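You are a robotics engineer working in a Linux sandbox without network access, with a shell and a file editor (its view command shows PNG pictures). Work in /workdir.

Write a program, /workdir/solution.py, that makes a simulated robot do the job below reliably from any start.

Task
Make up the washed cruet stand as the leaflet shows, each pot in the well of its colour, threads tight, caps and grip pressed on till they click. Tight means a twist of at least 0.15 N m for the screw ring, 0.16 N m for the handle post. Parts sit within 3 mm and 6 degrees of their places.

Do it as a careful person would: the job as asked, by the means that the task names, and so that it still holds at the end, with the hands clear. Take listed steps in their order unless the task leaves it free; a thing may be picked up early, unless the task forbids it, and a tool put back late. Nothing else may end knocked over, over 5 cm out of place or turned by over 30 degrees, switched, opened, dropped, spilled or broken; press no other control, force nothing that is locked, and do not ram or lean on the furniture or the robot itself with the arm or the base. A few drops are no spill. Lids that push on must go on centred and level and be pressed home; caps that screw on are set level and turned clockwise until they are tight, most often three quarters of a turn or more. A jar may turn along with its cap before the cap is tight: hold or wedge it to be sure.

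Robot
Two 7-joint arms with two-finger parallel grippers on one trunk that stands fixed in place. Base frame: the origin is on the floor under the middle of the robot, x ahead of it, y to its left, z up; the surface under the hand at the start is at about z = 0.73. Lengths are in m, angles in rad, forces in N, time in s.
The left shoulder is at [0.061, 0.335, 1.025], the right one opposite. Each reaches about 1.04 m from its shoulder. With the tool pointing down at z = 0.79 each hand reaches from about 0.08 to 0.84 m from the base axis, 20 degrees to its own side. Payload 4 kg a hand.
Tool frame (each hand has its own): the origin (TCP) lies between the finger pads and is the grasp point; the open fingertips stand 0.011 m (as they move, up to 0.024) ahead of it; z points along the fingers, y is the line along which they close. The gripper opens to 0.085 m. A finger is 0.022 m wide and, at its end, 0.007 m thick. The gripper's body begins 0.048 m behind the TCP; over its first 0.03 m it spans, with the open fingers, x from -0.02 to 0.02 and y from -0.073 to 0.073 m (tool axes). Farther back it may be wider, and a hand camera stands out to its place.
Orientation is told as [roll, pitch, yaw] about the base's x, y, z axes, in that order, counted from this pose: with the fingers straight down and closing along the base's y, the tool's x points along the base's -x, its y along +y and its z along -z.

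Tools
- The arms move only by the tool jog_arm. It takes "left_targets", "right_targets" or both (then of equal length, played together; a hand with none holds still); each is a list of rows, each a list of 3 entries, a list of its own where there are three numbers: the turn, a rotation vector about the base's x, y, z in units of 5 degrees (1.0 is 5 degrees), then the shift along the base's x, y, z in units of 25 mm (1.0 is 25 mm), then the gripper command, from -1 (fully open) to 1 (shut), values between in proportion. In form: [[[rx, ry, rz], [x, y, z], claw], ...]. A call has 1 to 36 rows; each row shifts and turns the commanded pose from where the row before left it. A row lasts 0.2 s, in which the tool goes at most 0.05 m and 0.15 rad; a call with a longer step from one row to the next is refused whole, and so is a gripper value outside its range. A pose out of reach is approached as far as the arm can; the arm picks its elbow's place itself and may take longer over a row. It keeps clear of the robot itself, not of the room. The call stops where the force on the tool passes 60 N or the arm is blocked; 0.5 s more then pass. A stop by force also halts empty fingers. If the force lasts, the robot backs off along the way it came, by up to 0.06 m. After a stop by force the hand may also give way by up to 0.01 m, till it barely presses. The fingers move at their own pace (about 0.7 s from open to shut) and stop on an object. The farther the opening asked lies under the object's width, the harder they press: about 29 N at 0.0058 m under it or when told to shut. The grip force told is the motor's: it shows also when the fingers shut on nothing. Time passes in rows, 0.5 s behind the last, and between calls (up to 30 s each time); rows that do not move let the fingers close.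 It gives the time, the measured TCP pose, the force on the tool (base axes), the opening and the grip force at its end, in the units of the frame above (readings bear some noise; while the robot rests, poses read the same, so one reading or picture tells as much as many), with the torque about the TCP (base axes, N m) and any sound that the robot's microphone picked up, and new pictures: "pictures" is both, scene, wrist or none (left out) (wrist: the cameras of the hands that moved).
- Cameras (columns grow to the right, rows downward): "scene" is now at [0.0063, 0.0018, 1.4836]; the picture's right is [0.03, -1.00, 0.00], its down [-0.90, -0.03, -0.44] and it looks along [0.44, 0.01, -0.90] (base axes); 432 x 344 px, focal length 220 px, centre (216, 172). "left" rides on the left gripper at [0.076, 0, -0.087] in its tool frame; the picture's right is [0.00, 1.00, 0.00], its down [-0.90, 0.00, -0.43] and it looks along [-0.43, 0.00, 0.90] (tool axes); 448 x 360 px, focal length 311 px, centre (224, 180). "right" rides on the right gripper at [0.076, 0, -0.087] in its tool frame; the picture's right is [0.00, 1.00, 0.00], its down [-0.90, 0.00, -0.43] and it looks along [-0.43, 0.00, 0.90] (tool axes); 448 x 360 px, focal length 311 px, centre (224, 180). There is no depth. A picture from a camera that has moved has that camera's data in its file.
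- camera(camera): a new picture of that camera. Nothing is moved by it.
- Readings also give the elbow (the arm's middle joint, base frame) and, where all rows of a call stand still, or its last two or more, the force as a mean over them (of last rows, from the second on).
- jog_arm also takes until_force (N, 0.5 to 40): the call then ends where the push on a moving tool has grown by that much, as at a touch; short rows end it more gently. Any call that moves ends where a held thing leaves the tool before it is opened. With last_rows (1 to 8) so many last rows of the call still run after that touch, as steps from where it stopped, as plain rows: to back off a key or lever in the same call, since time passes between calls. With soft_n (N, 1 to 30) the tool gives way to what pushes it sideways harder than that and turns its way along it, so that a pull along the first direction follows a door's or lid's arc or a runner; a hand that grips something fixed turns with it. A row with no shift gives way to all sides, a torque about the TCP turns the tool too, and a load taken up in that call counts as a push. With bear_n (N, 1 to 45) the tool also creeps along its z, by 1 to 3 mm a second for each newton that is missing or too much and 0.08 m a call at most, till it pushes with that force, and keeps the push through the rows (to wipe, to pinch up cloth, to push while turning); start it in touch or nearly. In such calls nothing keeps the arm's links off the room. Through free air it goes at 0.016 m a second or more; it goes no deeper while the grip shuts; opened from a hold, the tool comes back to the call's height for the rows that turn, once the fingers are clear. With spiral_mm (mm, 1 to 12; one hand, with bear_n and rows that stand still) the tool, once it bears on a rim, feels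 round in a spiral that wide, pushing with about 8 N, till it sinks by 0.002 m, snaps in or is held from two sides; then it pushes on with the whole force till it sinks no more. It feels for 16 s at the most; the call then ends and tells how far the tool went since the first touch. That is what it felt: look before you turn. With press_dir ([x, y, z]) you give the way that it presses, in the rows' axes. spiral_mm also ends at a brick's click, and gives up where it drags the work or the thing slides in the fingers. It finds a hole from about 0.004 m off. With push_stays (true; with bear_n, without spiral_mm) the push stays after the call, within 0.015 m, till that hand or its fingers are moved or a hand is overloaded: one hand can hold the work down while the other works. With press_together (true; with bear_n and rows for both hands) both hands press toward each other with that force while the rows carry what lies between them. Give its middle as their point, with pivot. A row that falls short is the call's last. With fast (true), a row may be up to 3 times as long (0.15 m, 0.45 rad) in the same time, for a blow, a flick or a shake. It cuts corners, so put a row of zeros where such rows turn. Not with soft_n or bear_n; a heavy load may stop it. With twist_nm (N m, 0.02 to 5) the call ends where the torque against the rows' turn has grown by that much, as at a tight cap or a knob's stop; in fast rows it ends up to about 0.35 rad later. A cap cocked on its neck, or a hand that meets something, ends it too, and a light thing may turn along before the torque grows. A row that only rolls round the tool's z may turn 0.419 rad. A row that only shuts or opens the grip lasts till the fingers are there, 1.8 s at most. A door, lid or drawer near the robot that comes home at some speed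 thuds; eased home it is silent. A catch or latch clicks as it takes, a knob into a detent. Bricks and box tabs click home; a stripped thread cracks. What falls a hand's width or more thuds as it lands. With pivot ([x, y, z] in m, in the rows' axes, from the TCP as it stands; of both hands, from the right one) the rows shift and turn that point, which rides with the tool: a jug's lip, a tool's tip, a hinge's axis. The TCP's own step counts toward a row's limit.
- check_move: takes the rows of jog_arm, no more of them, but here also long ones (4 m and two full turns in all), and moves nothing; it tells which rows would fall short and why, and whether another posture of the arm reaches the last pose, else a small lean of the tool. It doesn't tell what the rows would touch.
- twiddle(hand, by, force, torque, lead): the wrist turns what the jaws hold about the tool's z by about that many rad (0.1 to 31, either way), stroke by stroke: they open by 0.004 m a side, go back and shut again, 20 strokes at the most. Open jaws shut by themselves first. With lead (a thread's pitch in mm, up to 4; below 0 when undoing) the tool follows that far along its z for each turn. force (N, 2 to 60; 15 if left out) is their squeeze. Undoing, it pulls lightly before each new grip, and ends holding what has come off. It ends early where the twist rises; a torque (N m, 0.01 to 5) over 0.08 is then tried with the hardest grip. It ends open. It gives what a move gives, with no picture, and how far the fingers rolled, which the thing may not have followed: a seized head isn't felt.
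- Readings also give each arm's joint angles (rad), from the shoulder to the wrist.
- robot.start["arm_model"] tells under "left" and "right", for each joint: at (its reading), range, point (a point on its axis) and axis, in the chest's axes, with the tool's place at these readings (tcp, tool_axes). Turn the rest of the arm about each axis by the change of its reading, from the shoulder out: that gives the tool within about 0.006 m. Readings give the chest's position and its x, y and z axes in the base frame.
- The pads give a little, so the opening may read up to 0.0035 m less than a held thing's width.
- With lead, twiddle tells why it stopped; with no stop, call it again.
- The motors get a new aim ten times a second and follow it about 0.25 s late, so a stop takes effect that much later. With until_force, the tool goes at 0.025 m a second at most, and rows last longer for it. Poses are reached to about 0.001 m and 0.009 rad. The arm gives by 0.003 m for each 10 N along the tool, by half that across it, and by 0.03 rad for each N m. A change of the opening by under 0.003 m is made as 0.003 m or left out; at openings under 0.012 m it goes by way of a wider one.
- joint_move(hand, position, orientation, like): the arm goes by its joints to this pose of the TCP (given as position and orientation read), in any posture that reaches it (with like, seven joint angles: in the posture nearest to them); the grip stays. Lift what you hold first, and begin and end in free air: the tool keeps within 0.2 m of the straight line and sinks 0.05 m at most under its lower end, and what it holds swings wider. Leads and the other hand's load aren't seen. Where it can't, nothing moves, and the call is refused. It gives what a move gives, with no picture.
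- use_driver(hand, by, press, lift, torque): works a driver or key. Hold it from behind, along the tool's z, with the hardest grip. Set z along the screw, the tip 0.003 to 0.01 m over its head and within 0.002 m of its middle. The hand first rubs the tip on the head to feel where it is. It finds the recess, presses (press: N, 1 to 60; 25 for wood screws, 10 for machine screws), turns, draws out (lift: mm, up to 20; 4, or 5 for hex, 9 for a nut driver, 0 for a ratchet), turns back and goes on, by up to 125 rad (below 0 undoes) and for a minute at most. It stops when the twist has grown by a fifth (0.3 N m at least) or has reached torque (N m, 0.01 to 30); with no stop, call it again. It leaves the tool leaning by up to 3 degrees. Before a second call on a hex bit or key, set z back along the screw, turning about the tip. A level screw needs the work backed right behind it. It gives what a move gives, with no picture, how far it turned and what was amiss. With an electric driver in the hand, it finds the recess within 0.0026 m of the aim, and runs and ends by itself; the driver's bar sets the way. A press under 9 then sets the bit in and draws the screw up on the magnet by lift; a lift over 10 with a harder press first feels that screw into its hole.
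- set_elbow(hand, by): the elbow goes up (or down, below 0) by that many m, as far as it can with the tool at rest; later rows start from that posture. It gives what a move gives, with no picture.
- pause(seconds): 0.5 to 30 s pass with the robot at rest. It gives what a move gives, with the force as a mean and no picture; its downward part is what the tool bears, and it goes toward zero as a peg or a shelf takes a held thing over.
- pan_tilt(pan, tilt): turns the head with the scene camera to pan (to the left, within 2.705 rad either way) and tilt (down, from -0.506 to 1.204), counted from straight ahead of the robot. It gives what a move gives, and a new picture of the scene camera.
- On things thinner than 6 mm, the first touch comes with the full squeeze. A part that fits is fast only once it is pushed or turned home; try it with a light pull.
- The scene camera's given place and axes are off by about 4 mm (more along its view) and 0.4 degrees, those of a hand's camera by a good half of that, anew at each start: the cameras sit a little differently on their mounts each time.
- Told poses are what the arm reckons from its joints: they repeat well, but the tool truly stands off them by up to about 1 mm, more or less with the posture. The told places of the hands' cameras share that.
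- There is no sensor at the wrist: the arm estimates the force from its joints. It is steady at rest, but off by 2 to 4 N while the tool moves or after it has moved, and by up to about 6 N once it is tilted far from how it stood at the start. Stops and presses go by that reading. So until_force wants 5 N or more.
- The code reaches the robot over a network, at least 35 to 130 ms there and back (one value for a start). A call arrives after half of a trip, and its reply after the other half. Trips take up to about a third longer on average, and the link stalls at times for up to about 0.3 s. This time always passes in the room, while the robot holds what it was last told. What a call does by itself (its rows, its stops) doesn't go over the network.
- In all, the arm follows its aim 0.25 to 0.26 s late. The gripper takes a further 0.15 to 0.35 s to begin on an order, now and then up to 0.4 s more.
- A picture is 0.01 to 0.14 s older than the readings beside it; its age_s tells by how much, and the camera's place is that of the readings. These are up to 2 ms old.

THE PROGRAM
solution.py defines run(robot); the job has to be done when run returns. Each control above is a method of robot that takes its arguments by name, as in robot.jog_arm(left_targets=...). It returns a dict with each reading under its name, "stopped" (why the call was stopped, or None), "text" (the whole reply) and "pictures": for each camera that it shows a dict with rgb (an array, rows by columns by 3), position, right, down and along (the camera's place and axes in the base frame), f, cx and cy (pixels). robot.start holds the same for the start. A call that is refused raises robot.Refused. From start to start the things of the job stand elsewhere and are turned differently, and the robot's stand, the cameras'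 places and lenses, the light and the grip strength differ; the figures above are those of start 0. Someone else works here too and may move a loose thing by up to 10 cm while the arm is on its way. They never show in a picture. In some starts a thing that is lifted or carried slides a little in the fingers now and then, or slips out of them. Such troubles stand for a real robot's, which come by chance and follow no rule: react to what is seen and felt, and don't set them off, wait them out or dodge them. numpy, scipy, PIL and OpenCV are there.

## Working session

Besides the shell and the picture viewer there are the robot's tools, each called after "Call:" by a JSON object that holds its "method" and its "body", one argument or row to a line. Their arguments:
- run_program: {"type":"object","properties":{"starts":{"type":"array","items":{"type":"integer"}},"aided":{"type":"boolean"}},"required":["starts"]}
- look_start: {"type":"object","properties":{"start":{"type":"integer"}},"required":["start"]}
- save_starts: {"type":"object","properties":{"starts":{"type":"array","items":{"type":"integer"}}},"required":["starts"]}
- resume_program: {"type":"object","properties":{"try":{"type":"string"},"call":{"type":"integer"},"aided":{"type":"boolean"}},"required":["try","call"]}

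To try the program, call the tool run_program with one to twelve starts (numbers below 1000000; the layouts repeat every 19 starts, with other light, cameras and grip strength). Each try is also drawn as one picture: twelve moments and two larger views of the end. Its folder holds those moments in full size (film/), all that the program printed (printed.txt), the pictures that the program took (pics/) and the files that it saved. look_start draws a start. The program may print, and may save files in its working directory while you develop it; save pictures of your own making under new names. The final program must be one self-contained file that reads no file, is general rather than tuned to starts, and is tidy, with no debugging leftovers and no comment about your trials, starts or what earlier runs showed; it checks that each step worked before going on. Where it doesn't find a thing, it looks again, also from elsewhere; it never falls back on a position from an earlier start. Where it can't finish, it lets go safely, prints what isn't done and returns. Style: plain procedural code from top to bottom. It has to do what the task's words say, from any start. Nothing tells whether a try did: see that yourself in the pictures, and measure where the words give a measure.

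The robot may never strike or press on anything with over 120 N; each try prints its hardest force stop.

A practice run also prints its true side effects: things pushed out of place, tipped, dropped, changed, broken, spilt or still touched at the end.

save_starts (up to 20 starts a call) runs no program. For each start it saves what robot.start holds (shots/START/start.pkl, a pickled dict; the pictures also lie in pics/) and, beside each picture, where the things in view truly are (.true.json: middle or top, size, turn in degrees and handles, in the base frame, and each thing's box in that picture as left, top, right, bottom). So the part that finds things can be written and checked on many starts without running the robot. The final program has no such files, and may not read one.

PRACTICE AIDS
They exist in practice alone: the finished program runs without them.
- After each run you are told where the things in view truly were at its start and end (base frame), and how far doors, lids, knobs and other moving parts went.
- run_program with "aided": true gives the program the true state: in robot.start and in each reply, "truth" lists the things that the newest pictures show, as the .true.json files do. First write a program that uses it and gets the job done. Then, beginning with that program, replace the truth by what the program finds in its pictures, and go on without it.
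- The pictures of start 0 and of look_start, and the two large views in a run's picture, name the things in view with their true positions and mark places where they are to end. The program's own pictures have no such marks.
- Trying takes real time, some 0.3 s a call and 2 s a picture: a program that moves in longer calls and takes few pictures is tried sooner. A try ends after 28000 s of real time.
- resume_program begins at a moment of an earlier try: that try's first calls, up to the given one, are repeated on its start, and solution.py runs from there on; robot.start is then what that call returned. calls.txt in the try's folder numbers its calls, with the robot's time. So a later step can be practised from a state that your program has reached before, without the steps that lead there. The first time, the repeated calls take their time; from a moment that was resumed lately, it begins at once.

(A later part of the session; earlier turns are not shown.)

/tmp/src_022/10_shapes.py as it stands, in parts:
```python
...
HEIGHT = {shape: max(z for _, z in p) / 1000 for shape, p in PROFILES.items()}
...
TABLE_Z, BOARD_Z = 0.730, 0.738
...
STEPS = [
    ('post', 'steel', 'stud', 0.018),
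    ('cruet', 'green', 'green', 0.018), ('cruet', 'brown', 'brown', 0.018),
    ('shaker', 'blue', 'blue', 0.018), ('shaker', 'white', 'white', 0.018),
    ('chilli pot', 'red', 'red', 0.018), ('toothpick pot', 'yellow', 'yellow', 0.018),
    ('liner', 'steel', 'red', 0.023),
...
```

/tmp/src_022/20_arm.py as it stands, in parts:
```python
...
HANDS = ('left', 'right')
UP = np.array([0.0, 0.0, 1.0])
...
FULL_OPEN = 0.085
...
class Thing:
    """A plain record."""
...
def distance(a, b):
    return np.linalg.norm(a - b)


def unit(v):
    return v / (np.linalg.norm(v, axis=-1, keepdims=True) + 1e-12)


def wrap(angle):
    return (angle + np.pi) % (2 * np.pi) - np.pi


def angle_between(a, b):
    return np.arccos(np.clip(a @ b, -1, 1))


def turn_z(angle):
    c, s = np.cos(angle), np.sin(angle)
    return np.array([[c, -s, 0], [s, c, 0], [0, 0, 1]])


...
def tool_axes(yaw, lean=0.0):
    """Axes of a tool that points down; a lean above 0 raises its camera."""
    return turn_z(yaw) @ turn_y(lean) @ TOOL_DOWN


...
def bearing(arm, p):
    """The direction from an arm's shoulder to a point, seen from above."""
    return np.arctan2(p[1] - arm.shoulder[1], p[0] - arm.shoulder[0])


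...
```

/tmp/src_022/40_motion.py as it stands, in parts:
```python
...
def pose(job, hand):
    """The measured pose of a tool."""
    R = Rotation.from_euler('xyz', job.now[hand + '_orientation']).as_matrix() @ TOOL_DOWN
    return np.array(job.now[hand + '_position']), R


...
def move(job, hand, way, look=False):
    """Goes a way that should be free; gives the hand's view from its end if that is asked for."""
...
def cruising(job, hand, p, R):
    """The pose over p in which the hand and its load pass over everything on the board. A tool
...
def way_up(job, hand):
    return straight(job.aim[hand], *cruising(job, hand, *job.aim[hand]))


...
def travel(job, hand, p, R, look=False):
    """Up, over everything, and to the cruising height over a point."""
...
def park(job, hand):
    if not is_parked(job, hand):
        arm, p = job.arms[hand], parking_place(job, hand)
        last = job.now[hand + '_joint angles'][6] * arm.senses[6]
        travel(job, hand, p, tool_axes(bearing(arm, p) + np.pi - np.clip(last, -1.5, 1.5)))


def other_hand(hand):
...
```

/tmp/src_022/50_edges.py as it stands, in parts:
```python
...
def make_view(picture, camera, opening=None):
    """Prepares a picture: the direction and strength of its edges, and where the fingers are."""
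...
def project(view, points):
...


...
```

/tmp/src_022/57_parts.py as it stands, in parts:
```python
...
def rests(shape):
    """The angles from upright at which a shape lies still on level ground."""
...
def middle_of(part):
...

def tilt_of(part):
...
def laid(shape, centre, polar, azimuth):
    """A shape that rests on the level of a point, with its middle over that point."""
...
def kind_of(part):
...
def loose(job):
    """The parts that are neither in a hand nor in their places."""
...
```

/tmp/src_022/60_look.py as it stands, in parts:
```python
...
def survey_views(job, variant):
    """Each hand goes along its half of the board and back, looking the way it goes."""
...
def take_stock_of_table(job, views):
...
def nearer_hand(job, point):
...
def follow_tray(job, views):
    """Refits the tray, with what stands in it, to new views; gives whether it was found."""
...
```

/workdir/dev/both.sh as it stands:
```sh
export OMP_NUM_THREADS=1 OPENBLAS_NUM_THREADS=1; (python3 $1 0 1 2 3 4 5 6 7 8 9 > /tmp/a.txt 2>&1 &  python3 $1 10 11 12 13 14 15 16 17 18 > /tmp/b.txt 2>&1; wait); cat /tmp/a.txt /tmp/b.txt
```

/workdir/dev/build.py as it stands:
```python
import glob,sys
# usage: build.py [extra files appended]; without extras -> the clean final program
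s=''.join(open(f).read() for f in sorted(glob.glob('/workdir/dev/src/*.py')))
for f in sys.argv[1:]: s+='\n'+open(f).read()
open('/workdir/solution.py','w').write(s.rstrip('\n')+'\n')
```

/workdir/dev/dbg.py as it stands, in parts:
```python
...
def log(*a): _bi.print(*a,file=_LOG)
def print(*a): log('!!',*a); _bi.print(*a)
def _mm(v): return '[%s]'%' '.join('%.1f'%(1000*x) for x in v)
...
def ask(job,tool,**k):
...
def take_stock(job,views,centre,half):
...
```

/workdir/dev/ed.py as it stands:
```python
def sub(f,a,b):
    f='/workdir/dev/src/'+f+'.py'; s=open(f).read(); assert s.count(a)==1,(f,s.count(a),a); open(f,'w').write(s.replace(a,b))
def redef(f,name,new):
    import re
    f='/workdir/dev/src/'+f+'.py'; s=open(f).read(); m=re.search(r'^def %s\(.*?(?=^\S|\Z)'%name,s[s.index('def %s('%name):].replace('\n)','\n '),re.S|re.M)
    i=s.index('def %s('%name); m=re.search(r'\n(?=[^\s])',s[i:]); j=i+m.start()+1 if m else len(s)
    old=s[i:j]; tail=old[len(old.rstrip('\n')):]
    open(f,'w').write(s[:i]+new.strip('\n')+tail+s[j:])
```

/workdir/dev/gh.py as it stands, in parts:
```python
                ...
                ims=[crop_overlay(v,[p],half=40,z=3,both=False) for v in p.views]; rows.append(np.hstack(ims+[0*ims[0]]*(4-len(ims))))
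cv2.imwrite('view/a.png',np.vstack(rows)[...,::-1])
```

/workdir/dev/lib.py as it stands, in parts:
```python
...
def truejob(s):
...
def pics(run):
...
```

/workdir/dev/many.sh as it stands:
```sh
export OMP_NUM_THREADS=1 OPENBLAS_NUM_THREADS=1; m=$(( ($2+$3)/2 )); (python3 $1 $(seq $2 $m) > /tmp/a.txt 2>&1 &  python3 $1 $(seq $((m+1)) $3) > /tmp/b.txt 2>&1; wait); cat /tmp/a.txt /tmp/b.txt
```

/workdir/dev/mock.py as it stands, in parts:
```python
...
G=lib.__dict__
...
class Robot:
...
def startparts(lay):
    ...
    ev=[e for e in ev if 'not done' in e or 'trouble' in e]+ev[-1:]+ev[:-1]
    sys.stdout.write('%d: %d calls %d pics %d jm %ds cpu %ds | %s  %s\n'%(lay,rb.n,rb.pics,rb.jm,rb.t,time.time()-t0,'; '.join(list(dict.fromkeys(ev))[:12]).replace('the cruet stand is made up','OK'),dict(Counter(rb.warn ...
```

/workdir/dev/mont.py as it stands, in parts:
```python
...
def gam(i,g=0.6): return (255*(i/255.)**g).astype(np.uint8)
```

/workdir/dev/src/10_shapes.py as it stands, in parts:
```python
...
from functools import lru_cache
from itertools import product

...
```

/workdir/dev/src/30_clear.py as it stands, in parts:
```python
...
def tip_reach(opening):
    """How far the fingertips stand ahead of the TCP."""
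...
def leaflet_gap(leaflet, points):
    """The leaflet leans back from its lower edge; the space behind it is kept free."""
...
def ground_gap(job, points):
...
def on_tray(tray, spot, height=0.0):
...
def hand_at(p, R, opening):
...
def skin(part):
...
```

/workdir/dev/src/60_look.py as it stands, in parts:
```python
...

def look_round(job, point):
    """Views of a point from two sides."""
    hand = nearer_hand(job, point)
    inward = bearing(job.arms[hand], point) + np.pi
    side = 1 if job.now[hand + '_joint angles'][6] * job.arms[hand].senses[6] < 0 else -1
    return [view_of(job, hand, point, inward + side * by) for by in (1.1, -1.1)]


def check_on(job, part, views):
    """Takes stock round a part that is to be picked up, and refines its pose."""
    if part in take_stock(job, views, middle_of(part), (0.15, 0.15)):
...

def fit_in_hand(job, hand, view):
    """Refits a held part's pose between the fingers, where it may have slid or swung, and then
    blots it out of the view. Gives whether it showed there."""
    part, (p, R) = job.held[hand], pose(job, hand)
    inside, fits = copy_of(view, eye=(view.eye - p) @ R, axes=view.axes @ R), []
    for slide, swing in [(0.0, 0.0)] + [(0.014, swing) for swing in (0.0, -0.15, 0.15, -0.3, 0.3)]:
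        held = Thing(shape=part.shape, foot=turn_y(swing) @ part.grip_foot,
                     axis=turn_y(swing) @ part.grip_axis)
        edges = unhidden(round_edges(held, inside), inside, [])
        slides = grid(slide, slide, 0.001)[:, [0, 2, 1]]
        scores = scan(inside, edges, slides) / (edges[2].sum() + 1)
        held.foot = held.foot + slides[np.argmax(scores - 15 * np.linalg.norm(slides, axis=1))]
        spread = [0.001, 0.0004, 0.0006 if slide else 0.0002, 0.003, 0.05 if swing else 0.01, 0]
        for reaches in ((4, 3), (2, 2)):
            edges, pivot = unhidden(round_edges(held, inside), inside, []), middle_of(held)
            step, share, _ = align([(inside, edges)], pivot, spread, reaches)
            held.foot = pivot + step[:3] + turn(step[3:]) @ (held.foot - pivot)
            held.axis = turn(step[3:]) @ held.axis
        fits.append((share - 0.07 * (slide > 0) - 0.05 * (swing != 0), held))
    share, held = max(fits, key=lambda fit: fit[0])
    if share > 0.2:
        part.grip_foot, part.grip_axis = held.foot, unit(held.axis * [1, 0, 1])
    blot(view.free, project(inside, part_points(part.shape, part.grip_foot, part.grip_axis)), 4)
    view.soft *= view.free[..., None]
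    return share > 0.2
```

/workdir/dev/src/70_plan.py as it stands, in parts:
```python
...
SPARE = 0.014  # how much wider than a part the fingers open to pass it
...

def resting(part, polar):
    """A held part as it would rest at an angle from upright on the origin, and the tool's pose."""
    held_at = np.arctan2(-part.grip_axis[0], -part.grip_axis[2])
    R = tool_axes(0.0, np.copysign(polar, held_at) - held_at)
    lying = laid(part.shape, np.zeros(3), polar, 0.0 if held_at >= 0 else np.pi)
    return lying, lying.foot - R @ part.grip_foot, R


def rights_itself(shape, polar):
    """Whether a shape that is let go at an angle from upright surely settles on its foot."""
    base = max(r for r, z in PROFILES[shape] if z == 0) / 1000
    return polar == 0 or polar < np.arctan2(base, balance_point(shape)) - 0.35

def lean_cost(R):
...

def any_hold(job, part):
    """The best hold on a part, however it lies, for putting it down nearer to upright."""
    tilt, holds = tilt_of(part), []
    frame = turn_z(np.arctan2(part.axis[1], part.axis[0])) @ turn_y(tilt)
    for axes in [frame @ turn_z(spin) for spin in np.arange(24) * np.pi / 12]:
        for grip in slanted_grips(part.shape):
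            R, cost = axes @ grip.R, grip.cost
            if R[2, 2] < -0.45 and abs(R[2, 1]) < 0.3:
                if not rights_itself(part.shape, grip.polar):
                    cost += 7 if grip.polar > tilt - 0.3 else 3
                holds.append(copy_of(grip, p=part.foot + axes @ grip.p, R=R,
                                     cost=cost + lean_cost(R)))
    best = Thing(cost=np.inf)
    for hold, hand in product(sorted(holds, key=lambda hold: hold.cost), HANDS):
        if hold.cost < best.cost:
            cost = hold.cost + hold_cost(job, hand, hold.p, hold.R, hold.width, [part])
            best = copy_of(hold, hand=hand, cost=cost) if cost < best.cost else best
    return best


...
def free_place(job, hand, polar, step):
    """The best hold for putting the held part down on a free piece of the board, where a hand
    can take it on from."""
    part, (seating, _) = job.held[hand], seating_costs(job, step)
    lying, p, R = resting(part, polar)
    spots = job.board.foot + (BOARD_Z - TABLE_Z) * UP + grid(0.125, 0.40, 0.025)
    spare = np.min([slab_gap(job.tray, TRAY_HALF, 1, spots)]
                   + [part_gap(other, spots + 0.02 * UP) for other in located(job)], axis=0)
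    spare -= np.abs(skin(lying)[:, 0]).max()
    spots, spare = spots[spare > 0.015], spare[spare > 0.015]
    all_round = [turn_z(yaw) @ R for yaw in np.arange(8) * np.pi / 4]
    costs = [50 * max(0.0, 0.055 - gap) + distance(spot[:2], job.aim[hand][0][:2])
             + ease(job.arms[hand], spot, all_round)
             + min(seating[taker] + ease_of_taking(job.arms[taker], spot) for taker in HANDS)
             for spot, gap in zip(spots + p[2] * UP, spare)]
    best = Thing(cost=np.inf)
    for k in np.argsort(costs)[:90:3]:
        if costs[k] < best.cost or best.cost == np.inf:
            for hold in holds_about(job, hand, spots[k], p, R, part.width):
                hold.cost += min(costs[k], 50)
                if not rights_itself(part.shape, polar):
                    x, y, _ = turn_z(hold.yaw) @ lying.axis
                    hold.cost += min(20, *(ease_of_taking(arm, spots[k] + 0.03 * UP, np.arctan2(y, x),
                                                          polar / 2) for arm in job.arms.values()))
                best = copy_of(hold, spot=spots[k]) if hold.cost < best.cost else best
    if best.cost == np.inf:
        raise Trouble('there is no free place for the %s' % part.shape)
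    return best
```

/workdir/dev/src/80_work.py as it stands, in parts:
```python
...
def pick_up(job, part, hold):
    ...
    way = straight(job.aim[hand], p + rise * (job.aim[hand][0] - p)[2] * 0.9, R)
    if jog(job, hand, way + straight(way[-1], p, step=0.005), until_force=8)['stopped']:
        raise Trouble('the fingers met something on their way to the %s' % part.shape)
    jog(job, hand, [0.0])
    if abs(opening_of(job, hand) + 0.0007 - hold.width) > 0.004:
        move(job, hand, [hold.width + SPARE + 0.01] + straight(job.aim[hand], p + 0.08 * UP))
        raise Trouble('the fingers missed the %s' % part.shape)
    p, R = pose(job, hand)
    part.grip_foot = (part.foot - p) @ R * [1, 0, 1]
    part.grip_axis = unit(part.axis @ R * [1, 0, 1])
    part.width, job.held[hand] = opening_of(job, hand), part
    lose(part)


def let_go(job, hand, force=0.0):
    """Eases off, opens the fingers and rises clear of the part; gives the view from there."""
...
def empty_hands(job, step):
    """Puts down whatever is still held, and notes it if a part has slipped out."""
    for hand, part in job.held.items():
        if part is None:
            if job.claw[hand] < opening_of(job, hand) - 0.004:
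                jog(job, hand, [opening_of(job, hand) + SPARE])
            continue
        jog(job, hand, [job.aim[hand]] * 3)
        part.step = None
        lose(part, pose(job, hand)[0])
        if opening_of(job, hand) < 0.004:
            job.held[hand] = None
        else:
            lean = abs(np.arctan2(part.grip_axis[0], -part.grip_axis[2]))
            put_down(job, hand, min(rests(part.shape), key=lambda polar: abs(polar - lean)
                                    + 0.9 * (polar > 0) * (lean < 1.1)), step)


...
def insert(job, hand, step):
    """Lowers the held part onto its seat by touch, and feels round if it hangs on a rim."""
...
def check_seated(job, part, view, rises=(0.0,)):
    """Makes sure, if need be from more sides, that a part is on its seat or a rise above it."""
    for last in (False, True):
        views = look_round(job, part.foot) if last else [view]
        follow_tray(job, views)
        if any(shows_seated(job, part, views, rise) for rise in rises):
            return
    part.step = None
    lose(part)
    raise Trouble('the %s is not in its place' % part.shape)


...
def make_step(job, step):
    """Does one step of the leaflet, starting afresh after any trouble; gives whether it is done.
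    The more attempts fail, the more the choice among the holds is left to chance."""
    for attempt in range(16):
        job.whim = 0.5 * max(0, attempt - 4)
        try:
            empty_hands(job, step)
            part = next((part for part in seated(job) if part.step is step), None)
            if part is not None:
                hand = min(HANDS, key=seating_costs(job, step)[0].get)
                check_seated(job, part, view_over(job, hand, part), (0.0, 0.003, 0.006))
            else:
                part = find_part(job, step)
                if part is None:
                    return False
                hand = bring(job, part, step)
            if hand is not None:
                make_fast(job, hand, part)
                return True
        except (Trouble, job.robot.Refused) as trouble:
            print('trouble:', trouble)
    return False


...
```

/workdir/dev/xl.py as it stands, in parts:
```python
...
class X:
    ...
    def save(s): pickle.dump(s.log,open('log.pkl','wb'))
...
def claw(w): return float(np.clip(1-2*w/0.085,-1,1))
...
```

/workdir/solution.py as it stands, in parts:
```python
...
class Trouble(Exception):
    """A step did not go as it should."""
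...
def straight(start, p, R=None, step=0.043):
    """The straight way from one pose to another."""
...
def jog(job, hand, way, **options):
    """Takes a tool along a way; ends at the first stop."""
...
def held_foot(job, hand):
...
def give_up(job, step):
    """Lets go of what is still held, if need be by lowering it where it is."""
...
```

```bash
cd /workdir; sed -n 20,140p dev/src/20_arm.py; sed -n 1,75p dev/src/50_edges.py; cat > dev/t_table.py <<'E'
from lib import *
ims=[]
for run in ('024_start88','024_start90','024_start85','024_start92'):
    P=pics(run); e=P[0]; v=make_view(e['pic'],'scene'); job=truejob(int(run[-2:])%19)
    xs=np.arange(1.35,0.05,-.004); ys=np.arange(1.0,-1.0,-.004)
    pts=np.array([[(x,y,TABLE_Z) for y in ys] for x in xs]); px=project(v,pts.reshape(-1,3)).reshape(len(xs),len(ys),2).astype(np.float32)
    im=gam(cv2.remap(v.rgb,px[...,0],px[...,1],cv2.INTER_LINEAR),.6)
    for x in np.arange(.2,1.31,.2): cv2.putText(im,'%.1f'%x,(0,int((1.35-x)/.004)),0,.4,(0,255,0)); im[int((1.35-x)/.004),::6]=(0,255,0)
    for y in np.arange(-.8,.81,.4): cv2.putText(im,'%.1f'%y,(int((1-y)/.004),10),0,.4,(0,255,0)); im[::6,int((1-y)/.004)]=(0,255,0)
    print(run,job.board.foot,job.leaflet.foot); ims.append(im)
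from PIL import Image
Image.fromarray(np.vstack([np.hstack(ims[:2]),np.hstack(ims[2:])])).save('view/a.png')
E
rm -f view/*.png; python3 dev/t_table.py
```

```text
    """A plain record."""

    def __init__(self, **fields):
        vars(self).update(fields)


def copy_of(thing, **changes):
    return Thing(**{**vars(thing), **changes})


def distance(a, b):
    return np.linalg.norm(a - b)


def unit(v):
    return v / (np.linalg.norm(v, axis=-1, keepdims=True) + 1e-12)


def wrap(angle):
    return (angle + np.pi) % (2 * np.pi) - np.pi


def angle_between(a, b):
    return np.arccos(np.clip(a @ b, -1, 1))


def turn_z(angle):
    c, s = np.cos(angle), np.sin(angle)
    return np.array([[c, -s, 0], [s, c, 0], [0, 0, 1]])


def turn_y(angle):
    c, s = np.cos(angle), np.sin(angle)
    return np.array([[c, 0, s], [0, 1, 0], [-s, 0, c]])


def turn(vector):
    return Rotation.from_rotvec(vector).as_matrix()


def turn_vector(R):
    return Rotation.from_matrix(R).as_rotvec()


def turn_onto(a, b):
    """The least turn that takes direction a to direction b."""
    return turn(unit(np.cross(a, b)) * angle_between(a, b))


def tool_axes(yaw, lean=0.0):
    """Axes of a tool that points down; a lean above 0 raises its camera."""
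    return turn_z(yaw) @ turn_y(lean) @ TOOL_DOWN


def read_arm(model, chest):
    """Shoulder, link lengths and joint senses, from the arm's model turned to its zero posture."""
    R, t, points, axes = np.eye(3), np.zeros(3), [], []
    for axis, point, at in zip(model['axis'], model['point'], model['at']):
        axes.append(R @ unit(np.array(axis)))
        points.append(R @ point + t)
        Q = turn(-at * axes[-1])
        R, t = Q @ R, Q @ (t - points[-1]) + points[-1]
    heights = [points[1][2], points[3][2], points[5][2], (R @ model['tcp'] + t)[2]]
    return Thing(shoulder=points[1] + chest, links=np.diff(heights),
                           senses=np.sign(np.sum(axes, axis=1)),
                           limits=np.array(model['range'])[:, 1])


def posture(arm, p, R, swivel=0.0):
    """Joint angles for a tool pose with the elbow up (or swung aside), or None."""
    upper, fore, hand = arm.links
    wrist = p - hand * R[:, 2] - arm.shoulder
    cos_elbow = (wrist @ wrist - upper ** 2 - fore ** 2) / (2 * upper * fore)
    if abs(cos_elbow) > 0.999:
        return None
    elbow = np.arccos(cos_elbow)
    line = unit(wrist)
    above = unit(UP - line * line[2])
    rise = np.arctan2(fore * np.sin(elbow), upper + fore * cos_elbow)
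    e = line * np.cos(rise) + np.sin(rise) * (above * np.cos(swivel)
                                              + np.cross(line, above) * np.sin(swivel))
    q1, q2 = np.arctan2(e[1], e[0]), np.arccos(np.clip(e[2], -1, 1))
    if e[:2] @ wrist[:2] < 0:
        q1, q2 = wrap(q1 + np.pi), -q2
    A = turn_z(q1) @ turn_y(q2)
    f = A.T @ (wrist - upper * e)
    q3 = np.arctan2(f[1], f[0])
    M = (A @ turn_z(q3) @ turn_y(elbow)).T @ R @ turn_z(np.pi)
    q5, q6 = np.arctan2(M[1, 2], M[0, 2]), np.arccos(np.clip(M[2, 2], -1, 1))
    q7 = np.arctan2(M[2, 1], -M[2, 0])
    if abs(q5) > np.pi / 2:
        q5, q6, q7 = wrap(q5 + np.pi), -q6, wrap(q7 + np.pi)
    return np.array([q1, q2, q3, elbow, q5, q6, q7]) * arm.senses


def strain(arm, p, R):
    """How awkward a pose is for an arm: 0 is at ease, inf is out of its reach."""
    q = posture(arm, p, R)
    if q is None:
        return np.inf
    spare = arm.limits - np.abs(q)
    if spare[3] < 0.03 or q[3] < 0.3 or min(spare[1], spare[5]) < 0.1 or spare[6] < 0.3:
        return np.inf
    margins = np.array([spare[3], q[3], spare[5], abs(q[5]), spare[6]]) / [0.45, 0.7, 0.3, 0.5, 1.0]
    return np.maximum(0, 1 - margins) @ [2, 1, 1, 2, 1] + 0.5 * abs(q[4])



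def bearing(arm, p):
    """The direction from an arm's shoulder to a point, seen from above."""
    return np.arctan2(p[1] - arm.shoulder[1], p[0] - arm.shoulder[0])


def within_reach(arm, p, R):
    """The point itself, or the nearest one on its level that the arm can stretch to."""
    wrist = p - arm.links[2] * R[:, 2] - arm.shoulder
    most = np.sqrt(max(0.0, (0.99 * arm.links[:2].sum()) ** 2 - wrist[2] ** 2))
    return p - np.r_[unit(wrist[:2]) * max(0.0, np.hypot(*wrist[:2]) - most), 0]

# ---------------------------------------------------------------------------------------------
# Laying models on pictures. A model's edges are arrays (points, tangents, weights).
# ---------------------------------------------------------------------------------------------

def make_view(picture, camera, opening=None):
    """Prepares a picture: the direction and strength of its edges, and where the fingers are."""
    image = cv2.GaussianBlur(picture['rgb'].astype(np.float32), (0, 0), 0.9)
    gx, gy = cv2.Sobel(image, -1, 1, 0) / 8, cv2.Sobel(image, -1, 0, 1) / 8
    xx, yy, xy = (gx * gx).sum(axis=2), (gy * gy).sum(axis=2), (gx * gy).sum(axis=2)
    free = np.zeros(xx.shape, np.float32)
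    free[2:-2, 2:-2] = 1
    centre = np.array([picture['cx'], picture['cy']]) - 0.5
    if opening is not None:
        axes = np.array([(0, 1, 0), (-LENS_ALONG[2], 0, LENS_ALONG[0]), LENS_ALONG])
        for block in finger_blocks(opening):
            q = (block - LENS) @ axes.T
            blot(free, centre + picture['f'] * q[:, :2] / q[:, 2:], 3)
    energy = xx + yy + 12 + 3 * np.median((xx + yy)[free > 0])
    field = np.dstack([(xx - yy) / energy, 2 * xy / energy, np.ones_like(free)]) * free[..., None]
    told = np.array(picture['position']), np.array([picture[k] for k in ('right', 'down', 'along')])
    across = np.arctan2(2 * xy, xx - yy) / 2
    across, pixels = np.dstack([np.cos(across), np.sin(across)]), np.dstack(np.indices(xx.shape)[::-1])
    crest = (energy > sample(energy, pixels + across)) & (energy >= sample(energy, pixels - across))
    lines = np.dstack([3.4 * field[..., :2] * crest[..., None], free])
    return Thing(camera=camera, image=image, field=field, free=free, told=told,
                           soft=cv2.GaussianBlur(lines, (0, 0), 1.4), eye=told[0], axes=told[1],
                           f=picture['f'], centre=centre, board=None)


def finger_blocks(opening):
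    """Corners of the blocks that the fingers fill in their camera's picture (tool frame)."""
    half, tip = opening / 2, tip_reach(opening)
    pad = [(x, half + y, tip - z) for x in (-0.011, 0.011)
           for y, z in ((0, 0), (0.0075, 0), (0.014, 0.009), (0.015, 0.04), (0, 0.038))]
    link = [(x, half + y, tip - z) for x in (-0.018, 0.018)
            for y, z in ((0.002, 0.04), (0.012, 0.03), (0.035, 0.042), (0.05, 0.065),
                         (-0.002 - half / 4, 0.07))]
    return [np.array(block) * [1, side, 1] for block in (pad, link) for side in (1, -1)]


def blot(mask, pixels, margin):
    """Clears the hull of some pixels, and a margin round it."""
    hull = cv2.convexHull(np.round(np.clip(pixels, -5000, 5000)).astype(np.int32))
    cv2.fillConvexPoly(mask, hull, 0)
    cv2.polylines(mask, [hull], True, 0, 2 * margin)


def remount(view, mount):
    """Corrects a view by its camera's shift and turn on the mount (in the camera's axes)."""
    view.eye = view.told[0] + mount[:3] @ view.told[1]
    view.axes = turn(mount[3:]).T @ view.told[1]


def project(view, points):
    q = (points - view.eye) @ view.axes.T
    return view.centre + view.f * q[..., :2] / np.maximum(q[..., 2:], 0.01)


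def sample(image, pixels):
    """An image's values at an array of pixels; 0 outside it."""
    shape = pixels.shape[:-1] + image.shape[2:]
    if not pixels.size:
        return np.zeros(shape)
    rows = pixels.astype(np.float32).reshape(len(pixels), -1, 2)
    return cv2.remap(image, rows, None, cv2.INTER_LINEAR).reshape(shape)


@lru_cache(maxsize=None)
def solid(shape):
    """A profile filled in at 4 pixels to the mm, a little shrunk."""
    filled = np.zeros((700, 160), np.uint8)
    cv2.fillPoly(filled, [np.round(np.array(PROFILES[shape]) * 4).astype(np.int32) + [0, 8]], 1)
    return cv2.erode(filled, np.ones((3, 3)), borderType=cv2.BORDER_REPLICATE)

024_start88 [ 0.45 -0.01  0.73] [ 0.69502864 -0.027087    0.73      ]
024_start90 [ 0.55 -0.06  0.73] [ 0.7922193  -0.12776039  0.73      ]
024_start85 [0.4  0.04 0.73] [ 0.63502864 -0.022913    0.73      ]
024_start92 [0.55 0.14 0.73] [0.7625 0.242  0.73  ]
```

View /workdir/view/a.png

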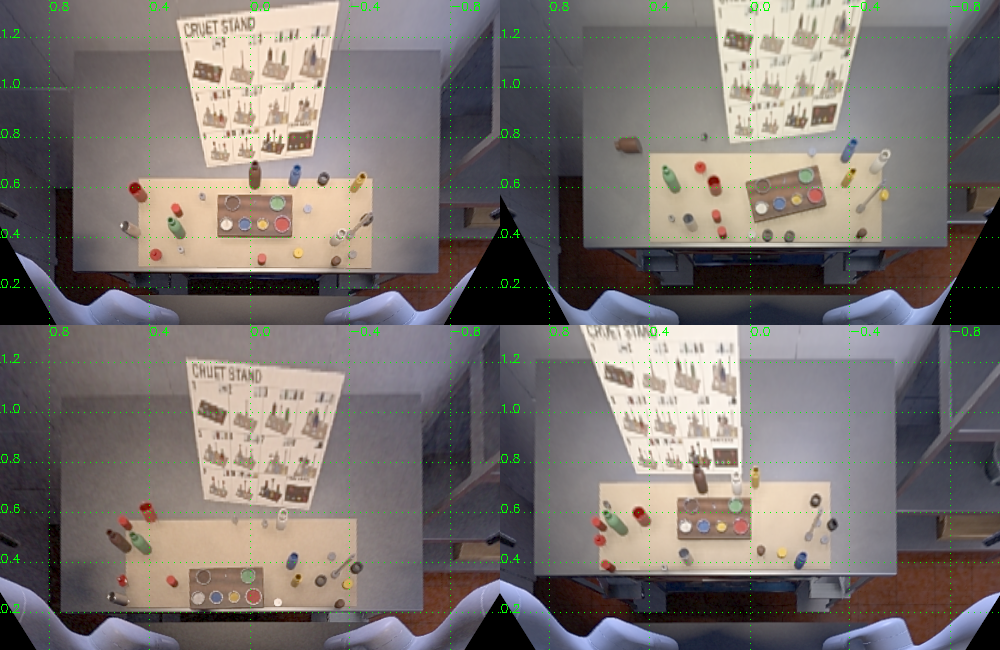

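```bash
cd /workdir
python3 - <<'E'
import sys; sys.path.insert(0,'dev')
from ed import *
# --- looking
redef('60_look','view_of','''
def view_of(job, hand, point, heading, height=0.0, lean=0.0):
    """A hand's view of a point from a little way off, looking in about the given direction."""
    arm, most = job.arms[hand], 0.45 if lean else 2.3
    park(job, other_hand(hand))
    inward = bearing(arm, point) + np.pi
    yaw = inward + np.clip(wrap(heading - inward), -most, most)
    p = np.array([*point[:2], height]) + turn_z(yaw) @ [0.2 * lean - 0.045, 0, 0]
    p[0], R = max(p[0], 0.27), tool_axes(yaw, lean)
    while leaflet_gap(job.leaflet, hand_at(*cruising(job, hand, p, R), FULL_OPEN)).min() < 0.03:
        p[0] -= 0.02
    if job.claw[hand] < FULL_OPEN:
        move(job, hand, way_up(job, hand) + [FULL_OPEN])
    return travel(job, hand, p, R, look=True)
''')
redef('60_look','look_round','''
def look_round(job, point):
    """Views of a point from two sides; the tool leans out toward one that is far away."""
    hand = nearer_hand(job, point)
    arm = job.arms[hand]
    side = 1 if job.now[hand + '_joint angles'][6] * arm.senses[6] < 0 else -1
    lean = 0.85 if distance(arm.shoulder[:2], point[:2]) > 0.76 else 0.0
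    return [view_of(job, hand, point, bearing(arm, point) + np.pi + side * by, lean=lean)
            for by in (1.1, -1.1)]
''')
redef('60_look','find_part','''
def searches(job, near):
    """Takes stock ever farther afield: round a point, over the board, and behind it."""
    if near is not None:
        yield take_stock(job, look_round(job, near), near, (0.2, 0.2))
    for again in range(3):
        job.surveys += 1
        views = survey_views(job, job.surveys)
        follow_tray(job, views)
        yield take_stock_of_table(job, views)
        for side in (1, -1) if again < 2 else ():
            far = np.array([0.88 + 0.05 * again, job.board.foot[1] + 0.46 * side, TABLE_Z])
            yield take_stock(job, look_round(job, far), far, (0.2, 0.24))


def find_part(job, step):
    """A loose part for a step, or None if it is lost and no search brings it to light."""
    parts = [part for part in loose(job) if kind_of(part) == (step.shape, step.colour)]
    for _ in chain([None], searches(job, parts[0].last_seen)):
        found = [part for part in parts if part.foot is not None]
        if found:
            seat = on_tray(job.tray, step.spot)
            return min(found, key=lambda part: distance(part.foot, seat) + tilt_of(part))
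    return None
''')
sub('10_shapes','from itertools import product','from itertools import chain, product')
sub('60_look','held.foot, unit(held.axis * [1, 0, 1])','held.foot, squared(held.axis)')
sub('60_look','''def fit_in_hand(job, hand, view):''','''def squared(axis):
    """A held part's axis (tool frame) as the fingers set it: along their pads, or across them."""
    return unit(axis * ([1, 0, 1] if abs(axis[1]) < 0.7 else [0, 1, 0]))


def fit_in_hand(job, hand, view):''')
# --- planning
redef('70_plan','resting','''
def resting(part, polar):
    """A held part as it would rest at an angle from upright on the origin, and the tool's pose."""
    x, y, z = part.grip_axis
    if abs(y) > 0.7:
        R, azimuth = tool_axes(0.0), np.copysign(np.pi / 2, y)
    else:
        held_at = np.arctan2(-x, -z)
        R, azimuth = tool_axes(0.0, np.copysign(polar, held_at) - held_at), np.pi * (held_at < 0)
    lying = laid(part.shape, np.zeros(3), polar, azimuth)
    return lying, lying.foot - R @ part.grip_foot, R
''')
sub('70_plan','''def any_hold(job, part):''','''def end_holds(job, part):
    """Holds on a lying part by its two ends, in which the tool may lean far out after it."""
    width, holds = HEIGHT[part.shape], []
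    polar = min(rests(part.shape), key=lambda polar: abs(polar - np.pi / 2))
    if width + SPARE < FULL_OPEN and max(abs(part.axis[2]), abs(np.cos(polar))) < 0.15:
        for side, lean in product((0.5, -0.5), np.linspace(-1.1, 1.1, 23)):
            R = tool_axes(np.arctan2(part.axis[1], part.axis[0]) + side * np.pi, lean)
            p = middle_of(part) + (0.006 - tip_reach(width)) * R[:, 2]
            p[2] += max(0.0, 0.003 - ground_gap(job, hand_at(p, R, width)).min())
            holds.append(Thing(p=p, R=R, width=width, polar=polar, cost=12 + lean_cost(R)))
    return holds


def any_hold(job, part):''')
sub('70_plan','tilt, holds = tilt_of(part), []','tilt, holds = tilt_of(part), end_holds(job, part)')
sub('70_plan','np.abs(skin(lying)[:, 0]).max()','np.abs(skin(lying)[:, :2]).max()')
# --- work
sub('80_work','''    part.grip_foot = (part.foot - p) @ R * [1, 0, 1]
    part.grip_axis = unit(part.axis @ R * [1, 0, 1])
''','''    part.grip_foot, part.grip_axis = (part.foot - p) @ R, squared(part.axis @ R)
    part.grip_foot[1] = -part.grip_axis[1] * HEIGHT[part.shape] / 2
''')
sub('80_work','lean = abs(np.arctan2(part.grip_axis[0], -part.grip_axis[2]))','lean = angle_between(part.grip_axis, -UP)')
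E
sed -n 1,59p dev/mock.py | cut -c1-240
```

```text
# kinematic stand-in: real planner and motion code, vision replaced by the detected start poses
from mkviews import *
import lib, sys, io
G=lib.__dict__
class Refused(Exception): pass
class Robot:
    Refused=Refused
    def __init__(s,lay):
        s.start=pickle.load(open(f'/workdir/shots/{lay}/start.pkl','rb')); s.now=dict(s.start); j=Thing(now=s.start)
        s.P={h:pose(j,h) for h in HANDS}; s.arms={h:read_arm(s.start['arm_model'][h],np.array(s.start['chest position'])) for h in HANDS}; s.t=0; s.n=0; s.pics=0; s.w={h:.085 for h in HANDS}; s.job=None; s.warn=[]; s.jm=0
    def reply(s,h):
        p,R=s.P[h]; r=dict(s.now); r[h+'_position']=p.tolist(); r[h+'_orientation']=Rotation.from_matrix(R@TOOL_DOWN).as_euler('xyz').tolist()
        q=posture(s.arms[h],p,R)
        if q is not None: r[h+'_joint angles']=q.tolist()
        r[h+'_gripper_width']=s.w[h]; r['text']='heard: snap'; r['stopped']=None; r['pictures']={h:None}; s.now=r; s.n+=1; return r
    def jog_arm(s,**k):
        h=[h for h in HANDS if h+'_targets' in k][0]; rows=k[h+'_targets']; assert 1<=len(rows)<=36; job=s.job; s.pics+=k.get('pictures')=='wrist'
        for rv,sh,c in rows:
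            rv=np.array(rv)*np.radians(5); sh=np.array(sh)*.025
            if np.linalg.norm(rv)>.15 or np.linalg.norm(sh)>.05 or abs(c)>1: raise Refused('row too long %.3f %.3f'%(np.linalg.norm(rv),np.linalg.norm(sh)))
            p,R=s.P[h]; p,R=s.P[h]=(p+sh,turn(rv)@R); w=(1-c)/2*.085; s.t+=max(.2,np.linalg.norm(sh)/.025*('until_force' in k))
            if abs(w-getattr(s,'c'+h,.085))>.001: s.t+=.8
            setattr(s,'c'+h,w); s.w[h]=w if w>0 else s.grip
            q=posture(s.arms[h],p,R); who=sys._getframe(3).f_code.co_name+'<'+sys._getframe(4).f_code.co_name
            if q is None or (np.abs(q)>s.arms[h].limits)[[1,3,5]].any(): s.warn.append('reach '+who)
            if job is not None:
                pts=hand_at(p,R,s.w[h]); near=[x for x in located(job) if x is s.cur or (x.step and s.step and x.step.spot==s.step.spot)]
                g=min(room(job,pts,near),ground_gap(job,pts).min()+.002)
                if g<.002: s.warn.append('gap %.3f %s %s'%(g,who,s.cur and s.cur.shape))
                if job.held[h] is not None and job.held[h].foot is None:
                    x=job.held[h]; g=min([part_gap(o,p+part_points(x.shape,x.grip_foot,x.grip_axis)@R.T).min() for o in located(job,near)]+[1])
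                    if g<.002: s.warn.append('load %.3f %s %s'%(g,who,x.shape))
        s.t+=.7; r=s.reply(h)
        if 'bear_n' in k: s.P[h]=(s.P[h][0]-GIVE*k['bear_n']*UP,s.P[h][1]) if False else s.P[h]
        return r
    def joint_move(s,hand,position,orientation,like=None):
        if (np.abs(like)>s.arms[hand].limits).any(): s.warn.append('JM LIMIT '+sys._getframe(4).f_code.co_name); raise Refused('no way')
        if like is not None: s.t+=np.abs(np.array(like)-s.now[hand+'_joint angles']).max()/.35+1
        else: s.warn.append('no posture')
        s.jm+=1; s.P[hand]=(np.array(position),Rotation.from_euler('xyz',orientation).as_matrix()@TOOL_DOWN); return s.reply(hand)
def startparts(lay):
    try: return pickle.load(open(f'/workdir/dev/cache/p{lay}.pkl','rb'))
    except FileNotFoundError: pass
    job,vs=surveyed(lay); job.parts=[Thing(shape=a,colour=b,step=None,foot=None,axis=UP,views=[],score=0.,last_seen=None) for a,b,_,_ in STEPS]
    take_stock_of_table(job,vs); out=[(p.shape,p.colour,p.foot,p.axis) for p in job.parts]; pickle.dump(out,open(f'/workdir/dev/cache/p{lay}.pkl','wb')); return out
def shuffle(job,seed,ev):
    rng=np.random.default_rng(seed); sh=np.r_[rng.uniform(.39,.61),rng.uniform(-.08,.2),TABLE_Z]-job.board.foot
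    for t in job.parts+[job.board,job.leaflet,job.tray]: t.foot=t.foot+sh
    for _ in range(200):
        tr=Thing(foot=job.board.foot+[.02,0,.008]+np.r_[rng.uniform(-.08,.08,2),0]*(rng.random()<.6),yaw=-np.pi/2+rng.choice([0,0,np.pi,rng.uniform(-1.3,1.3)]))
        d=max(min(distance(on_tray(tr,sp)[:2],a.shoulder[:2]) for a in job.arms.values()) for sp in SPOTS)
        if d<.70 and min(slab_gap(tr,TRAY_HALF,1,skin(p)).min() for p in job.parts)>.01: job.tray=tr; break
    ev.append('b%s far %.3f'%(job.board.foot[:2].round(2),d))
    for p in rng.choice(job.parts[1:],3,replace=False):
        for _ in range(100):
            c=middle_of(p)+np.r_[rng.uniform(-.07,.07,2),0]; c[2]=ground_under(job,c); r=rests(p.shape)
            q=laid(p.shape,c,r[rng.integers(len(r)-FLAT)],rng.uniform(0,7))
            if room(job,skin(q),[p])>.012 and ground_gap(job,skin(q)).min()>-.001: p.foot,p.axis=q.foot,q.axis; break
FLAT=int(__import__('os').environ.get('FLAT',1))
```

```bash
cd /workdir; python3 - <<'E'
import sys; sys.path.insert(0,'dev')
from ed import *
redef('60_look','searches','''
def search(job, place):
    """Takes stock round a place or, if none is given, all over the board."""
    if place is not None:
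        take_stock(job, look_round(job, place), place, (0.2, 0.24))
    else:
        job.surveys += 1
        views = survey_views(job, job.surveys)
        follow_tray(job, views)
        take_stock_of_table(job, views)
''')
redef('60_look','find_part','''
def find_part(job, step):
    """A loose part for a step. One that is lost is sought where it was, and then in turn over the
    board and on the table behind it."""
    parts = [part for part in loose(job) if kind_of(part) == (step.shape, step.colour)]
    places = [part.last_seen for part in parts if part.last_seen is not None][:1] + [None]
    for x in (0.88, 0.93):
        places += [np.array([x, job.board.foot[1] + y, TABLE_Z]) for y in (0.46, -0.46)] + [None]
    while places and all(part.foot is None for part in parts):
        search(job, places.pop(0))
    seat = on_tray(job.tray, step.spot)
    return min((part for part in parts if part.foot is not None), default=None,
               key=lambda part: distance(part.foot, seat) + tilt_of(part))
''')
sub('10_shapes','from itertools import chain, product','from itertools import product')
E
cat > dev/mock_far.py <<'E'
# one part lying far back on the table; only its step is done
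from mock import *
pu=pick_up; G['GIVE']=0.
for lay in map(int,sys.argv[1:]):
    rb=Robot(lay%19); ev=[]; t0=time.time(); rb.cur=rb.step=None; SP=startparts(lay%19); rng=np.random.default_rng(lay)
    k=rng.choice([1,3,4,5,6,7,8,10,12,14,16,17,18]); S0=list(lib.STEPS) if 'S0' not in globals() else S0
    def fl(job):
        tj=truejob(lay%19); job.tray,job.board,job.leaflet=tj.tray,tj.board,tj.leaflet
        p=job.parts[0]
        while True:
            c=np.array([rng.uniform(.8,1.0),job.board.foot[1]+rng.uniform(-.65,.65),TABLE_Z]); r=rests(p.shape)
            q=laid(p.shape,c,min(r,key=lambda a:abs(a-1.57)) if rng.random()<.8 else 0.,rng.uniform(0,7))
            if leaflet_gap(job.leaflet,skin(q)).min()>.06: break
        p.foot,p.axis=q.foot,q.axis; a=min(job.arms.values(),key=lambda a:distance(a.shoulder[:2],c[:2]))
        ev.append('%s tilt %d d %.2f off %d'%(p.shape,np.degrees(tilt_of(p)),distance(a.shoulder[:2],c[:2]),abs(np.degrees(wrap(2*(np.arctan2(q.axis[1],q.axis[0])-bearing(a,c)))/2))))
        for h in HANDS: park(job,h)
        rb.job=job
        for y in (.46,-.46): search(job,np.array([.93,job.board.foot[1]+y,TABLE_Z]))
    def pu2(job,part,hold):
        rb.grip=hold.width; rb.cur=part
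        if hold.polar is not None: ev.append('%s %d->%d tool %d w%d cost %.1f'%(hold.hand[0],np.degrees(tilt_of(part)),np.degrees(hold.polar),np.degrees(np.arccos(min(1,-hold.R[2,2]))),hold.width*1000,hold.cost))
        pu(job,part,hold)
    G.update(STEPS=[S0[k]],make_fast=lambda job,hand,part:let_go(job,hand),first_look=fl,make_view=lambda *a:Thing(),remount=lambda *a:0,check_on=lambda *a:0,take_stock=lambda *a:[],follow_tray=lambda *a:True,fit_in_hand=lambda *a:True,pick_up=pu2,print=lambda *a:ev.append(' '.join(map(str,a))[:45]))
    run(rb)
    from collections import Counter
    sys.stdout.write('%d: %s  %s\n'%(lay,'; '.join(list(dict.fromkeys(ev))[:6]).replace('the cruet stand is made up','OK').replace('trouble: neither hand has room to take the','NOHOLD'),dict(Counter(w for w in rb.warn if 'move<line_up' not in w).most_common(2)) or ''))
E
time bash dev/many.sh dev/mock_far.py 0 35 | cut -c1-220
```

```text
0: lid tilt 133 d 0.84 off 14; r 133->133 tool 26 w48 cost 14.8; r 133->40 tool 43 w48 cost 6.0; OK  
1: pourer tilt 0 d 0.94 off 8; r 0->0 tool 50 w26 cost 4.1; OK  
2: grip tilt 90 d 0.80 off 59; l 90->0 tool 42 w34 cost 3.8; OK  
3: grip tilt 90 d 0.79 off 38; l 90->71 tool 19 w34 cost 8.1; r 71->0 tool 31 w34 cost 1.4; OK  
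4: dust cap tilt 90 d 0.94 off 36; l 90->0 tool 51 w34 cost 4.7; OK  
5: ring tilt 0 d 0.96 off 13; l 0->0 tool 50 w41 cost 4.3; OK  
6: liner tilt 0 d 0.79 off 15; r 0->0 tool 19 w43 cost 0.5; OK  
7: cap tilt 90 d 0.93 off 66; l 90->90 tool 45 w15 cost 13.7; l 90->40 tool 40 w37 cost 3.3; OK  
8: dust cap tilt 90 d 0.84 off 74; r 90->90 tool 28 w38 cost 12.5; r 90->0 tool 40 w34 cost 2.3; OK  
9: liner tilt 0 d 0.94 off 10; l 0->0 tool 50 w43 cost 3.1; OK  
10: grip tilt 90 d 0.79 off 19; l 90->0 tool 60 w34 cost 2.8; OK  
11: shaker tilt 90 d 0.95 off 34; r 90->90 tool 51 w40 cost 15.9; r 90->0 tool 40 w40 cost 2.3; OK  
12: sifter tilt 90 d 0.93 off 34; r 90->14 tool 51 w31 cost 5.7; OK  
13: lid tilt 133 d 0.91 off 30; NOHOLD li; not done: the red lid for the red spot  
14: shaker tilt 0 d 0.82 off 9; l 0->0 tool 19 w40 cost 0.9; OK  
15: cap tilt 90 d 0.78 off 6; l 90->40 tool 20 w37 cost 3.9; OK  
16: sifter tilt 90 d 0.83 off 72; r 90->28 tool 33 w31 cost 5.1; OK  
17: dust cap tilt 90 d 0.75 off 29; r 90->90 tool 9 w34 cost 11.6; r 90->0 tool 40 w34 cost 2.5; OK  
18: lid tilt 133 d 0.88 off 29; r 133->133 tool 36 w36 cost 15.4; l 133->40 tool 43 w48 cost 5.7; OK  
19: sifter tilt 90 d 0.93 off 57; r 90->90 tool 57 w15 cost 14.4; r 90->0 tool 40 w31 cost 3.2; OK  
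20: lid tilt 133 d 0.85 off 4; r 133->40 tool 53 w48 cost 7.2; OK  
21: chilli pot tilt 90 d 0.88 off 45; r 90->90 tool 33 w51 cost 13.6; l 90->0 tool 40 w51 cost 2.2; OK  
22: grip tilt 90 d 0.82 off 22; r 90->0 tool 60 w34 cost 2.9; OK  
23: cruet tilt 90 d 0.87 off 82; NOHOLD cr; not done: the green cruet for the green spot  
24: toothpick pot tilt 90 d 0.87 off 74; l 90->90 tool 34 w60 cost 12.8; l 90->0 tool 40 w34 cost 2.3; OK  
25: pourer tilt 90 d 0.74 off 0; r 90->62 tool 9 w26 cost 7.4; l 62->0 tool 32 w26 cost 1.6; OK  
26: lid tilt 133 d 0.80 off 24; r 133->133 tool 16 w48 cost 14.3; l 133->40 tool 43 w48 cost 5.7; OK  
27: cruet tilt 90 d 0.82 off 25; r 90->90 tool 19 w48 cost 12.1; l 90->0 tool 40 w48 cost 2.0; OK  {'gap 0.001 move<travel cruet': 1}
28: ring tilt 90 d 0.92 off 17; l 90->90 tool 39 w41 cost 13.4; r 90->28 tool 30 w41 cost 2.9; OK  
29: cap tilt 90 d 0.79 off 32; l 90->40 tool 17 w37 cost 5.5; OK  
30: shaker tilt 90 d 0.85 off 32; r 90->90 tool 29 w40 cost 12.7; r 90->0 tool 40 w40 cost 2.3; OK  
31: sifter tilt 90 d 0.79 off 51; r 90->63 tool 17 w31 cost 8.4; l 63->0 tool 43 w31 cost 1.7; OK  
32: lid tilt 133 d 0.96 off 39; NOHOLD li; not done: the red lid for the red spot  
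33: lid tilt 133 d 0.86 off 47; l 133->40 tool 53 w48 cost 6.7; OK  
34: cruet tilt 90 d 0.93 off 2; r 90->0 tool 50 w48 cost 3.2; OK  
35: shaker tilt 0 d 0.91 off 23; l 0->0 tool 40 w40 cost 1.8; OK  
real	0m41.282s
user	1m13.969s
sys	0m0.182s
```

```bash
cd /workdir; cat > dev/exp_drop.py <<'E'
# stress test: lets parts fall on purpose to exercise the recovery
import os as _os
_rng=np.random.default_rng(int(_os.getcwd().split('start')[-1]) if 'start' in _os.getcwd() else 0); _done=set(); _OUT=[]
_lu=line_up
def line_up(job,hand,step):
    if id(step) not in _done:
        _done.add(id(step))
        if _rng.random()<.6:
            way=way_up(job,hand); seat=on_tray(job.tray,step.spot); goal=np.r_[seat[:2],way[-1][0][2]]
            way+=straight(way[-1],goal); k=int(min(_rng.choice([2,2,3,3,4,6,9]),len(way)-1))
            f0=held_foot(job,hand)
            jog(job,hand,way[:k]+[job.held[hand].width+.012]+way[k:k+2]); jog(job,hand,[0.0])
            log('DROP',step.colour,step.shape,'row',k,'from',_mm(f0),'at',_mm(way[k-1][0])); step.dropped=True
            raise Trouble('test drop')
    return _lu(job,hand,step)
_ms3=make_step; _bad=set()
def make_step(job,step):
    if step.spot in _bad: return True
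    t0,n0=job.now['time'],_N[0]
    try: ok=_ms3(job,step)
    except Exception: log(_tb.format_exc()); ok=False; _OUT.append('CRASH')
    log('RESULT',step.colour,step.shape,'dropped' if hasattr(step,'dropped') else '-',ok,'%ds'%(job.now['time']-t0),'#%d'%n0)
    if not ok:
        _bad.add(step.spot); give_up(job,step); _bi.print('FAILED',step.colour,step.shape,'#%d'%n0)
        for h in HANDS: park(job,h)
        ask(job,'pan_tilt',pan=0.0,tilt=1.0)
    return True
def print(*a): log('!!',*a)
E
python3 dev/build.py dev/dbg.py dev/exp_drop.py && python3 -c "import ast;ast.parse(open('solution.py').read())" && (bash dev/both.sh dev/mock.py > /tmp/mock1.txt 2>&1 &) ; sleep 1
```

```text
(no output)
```

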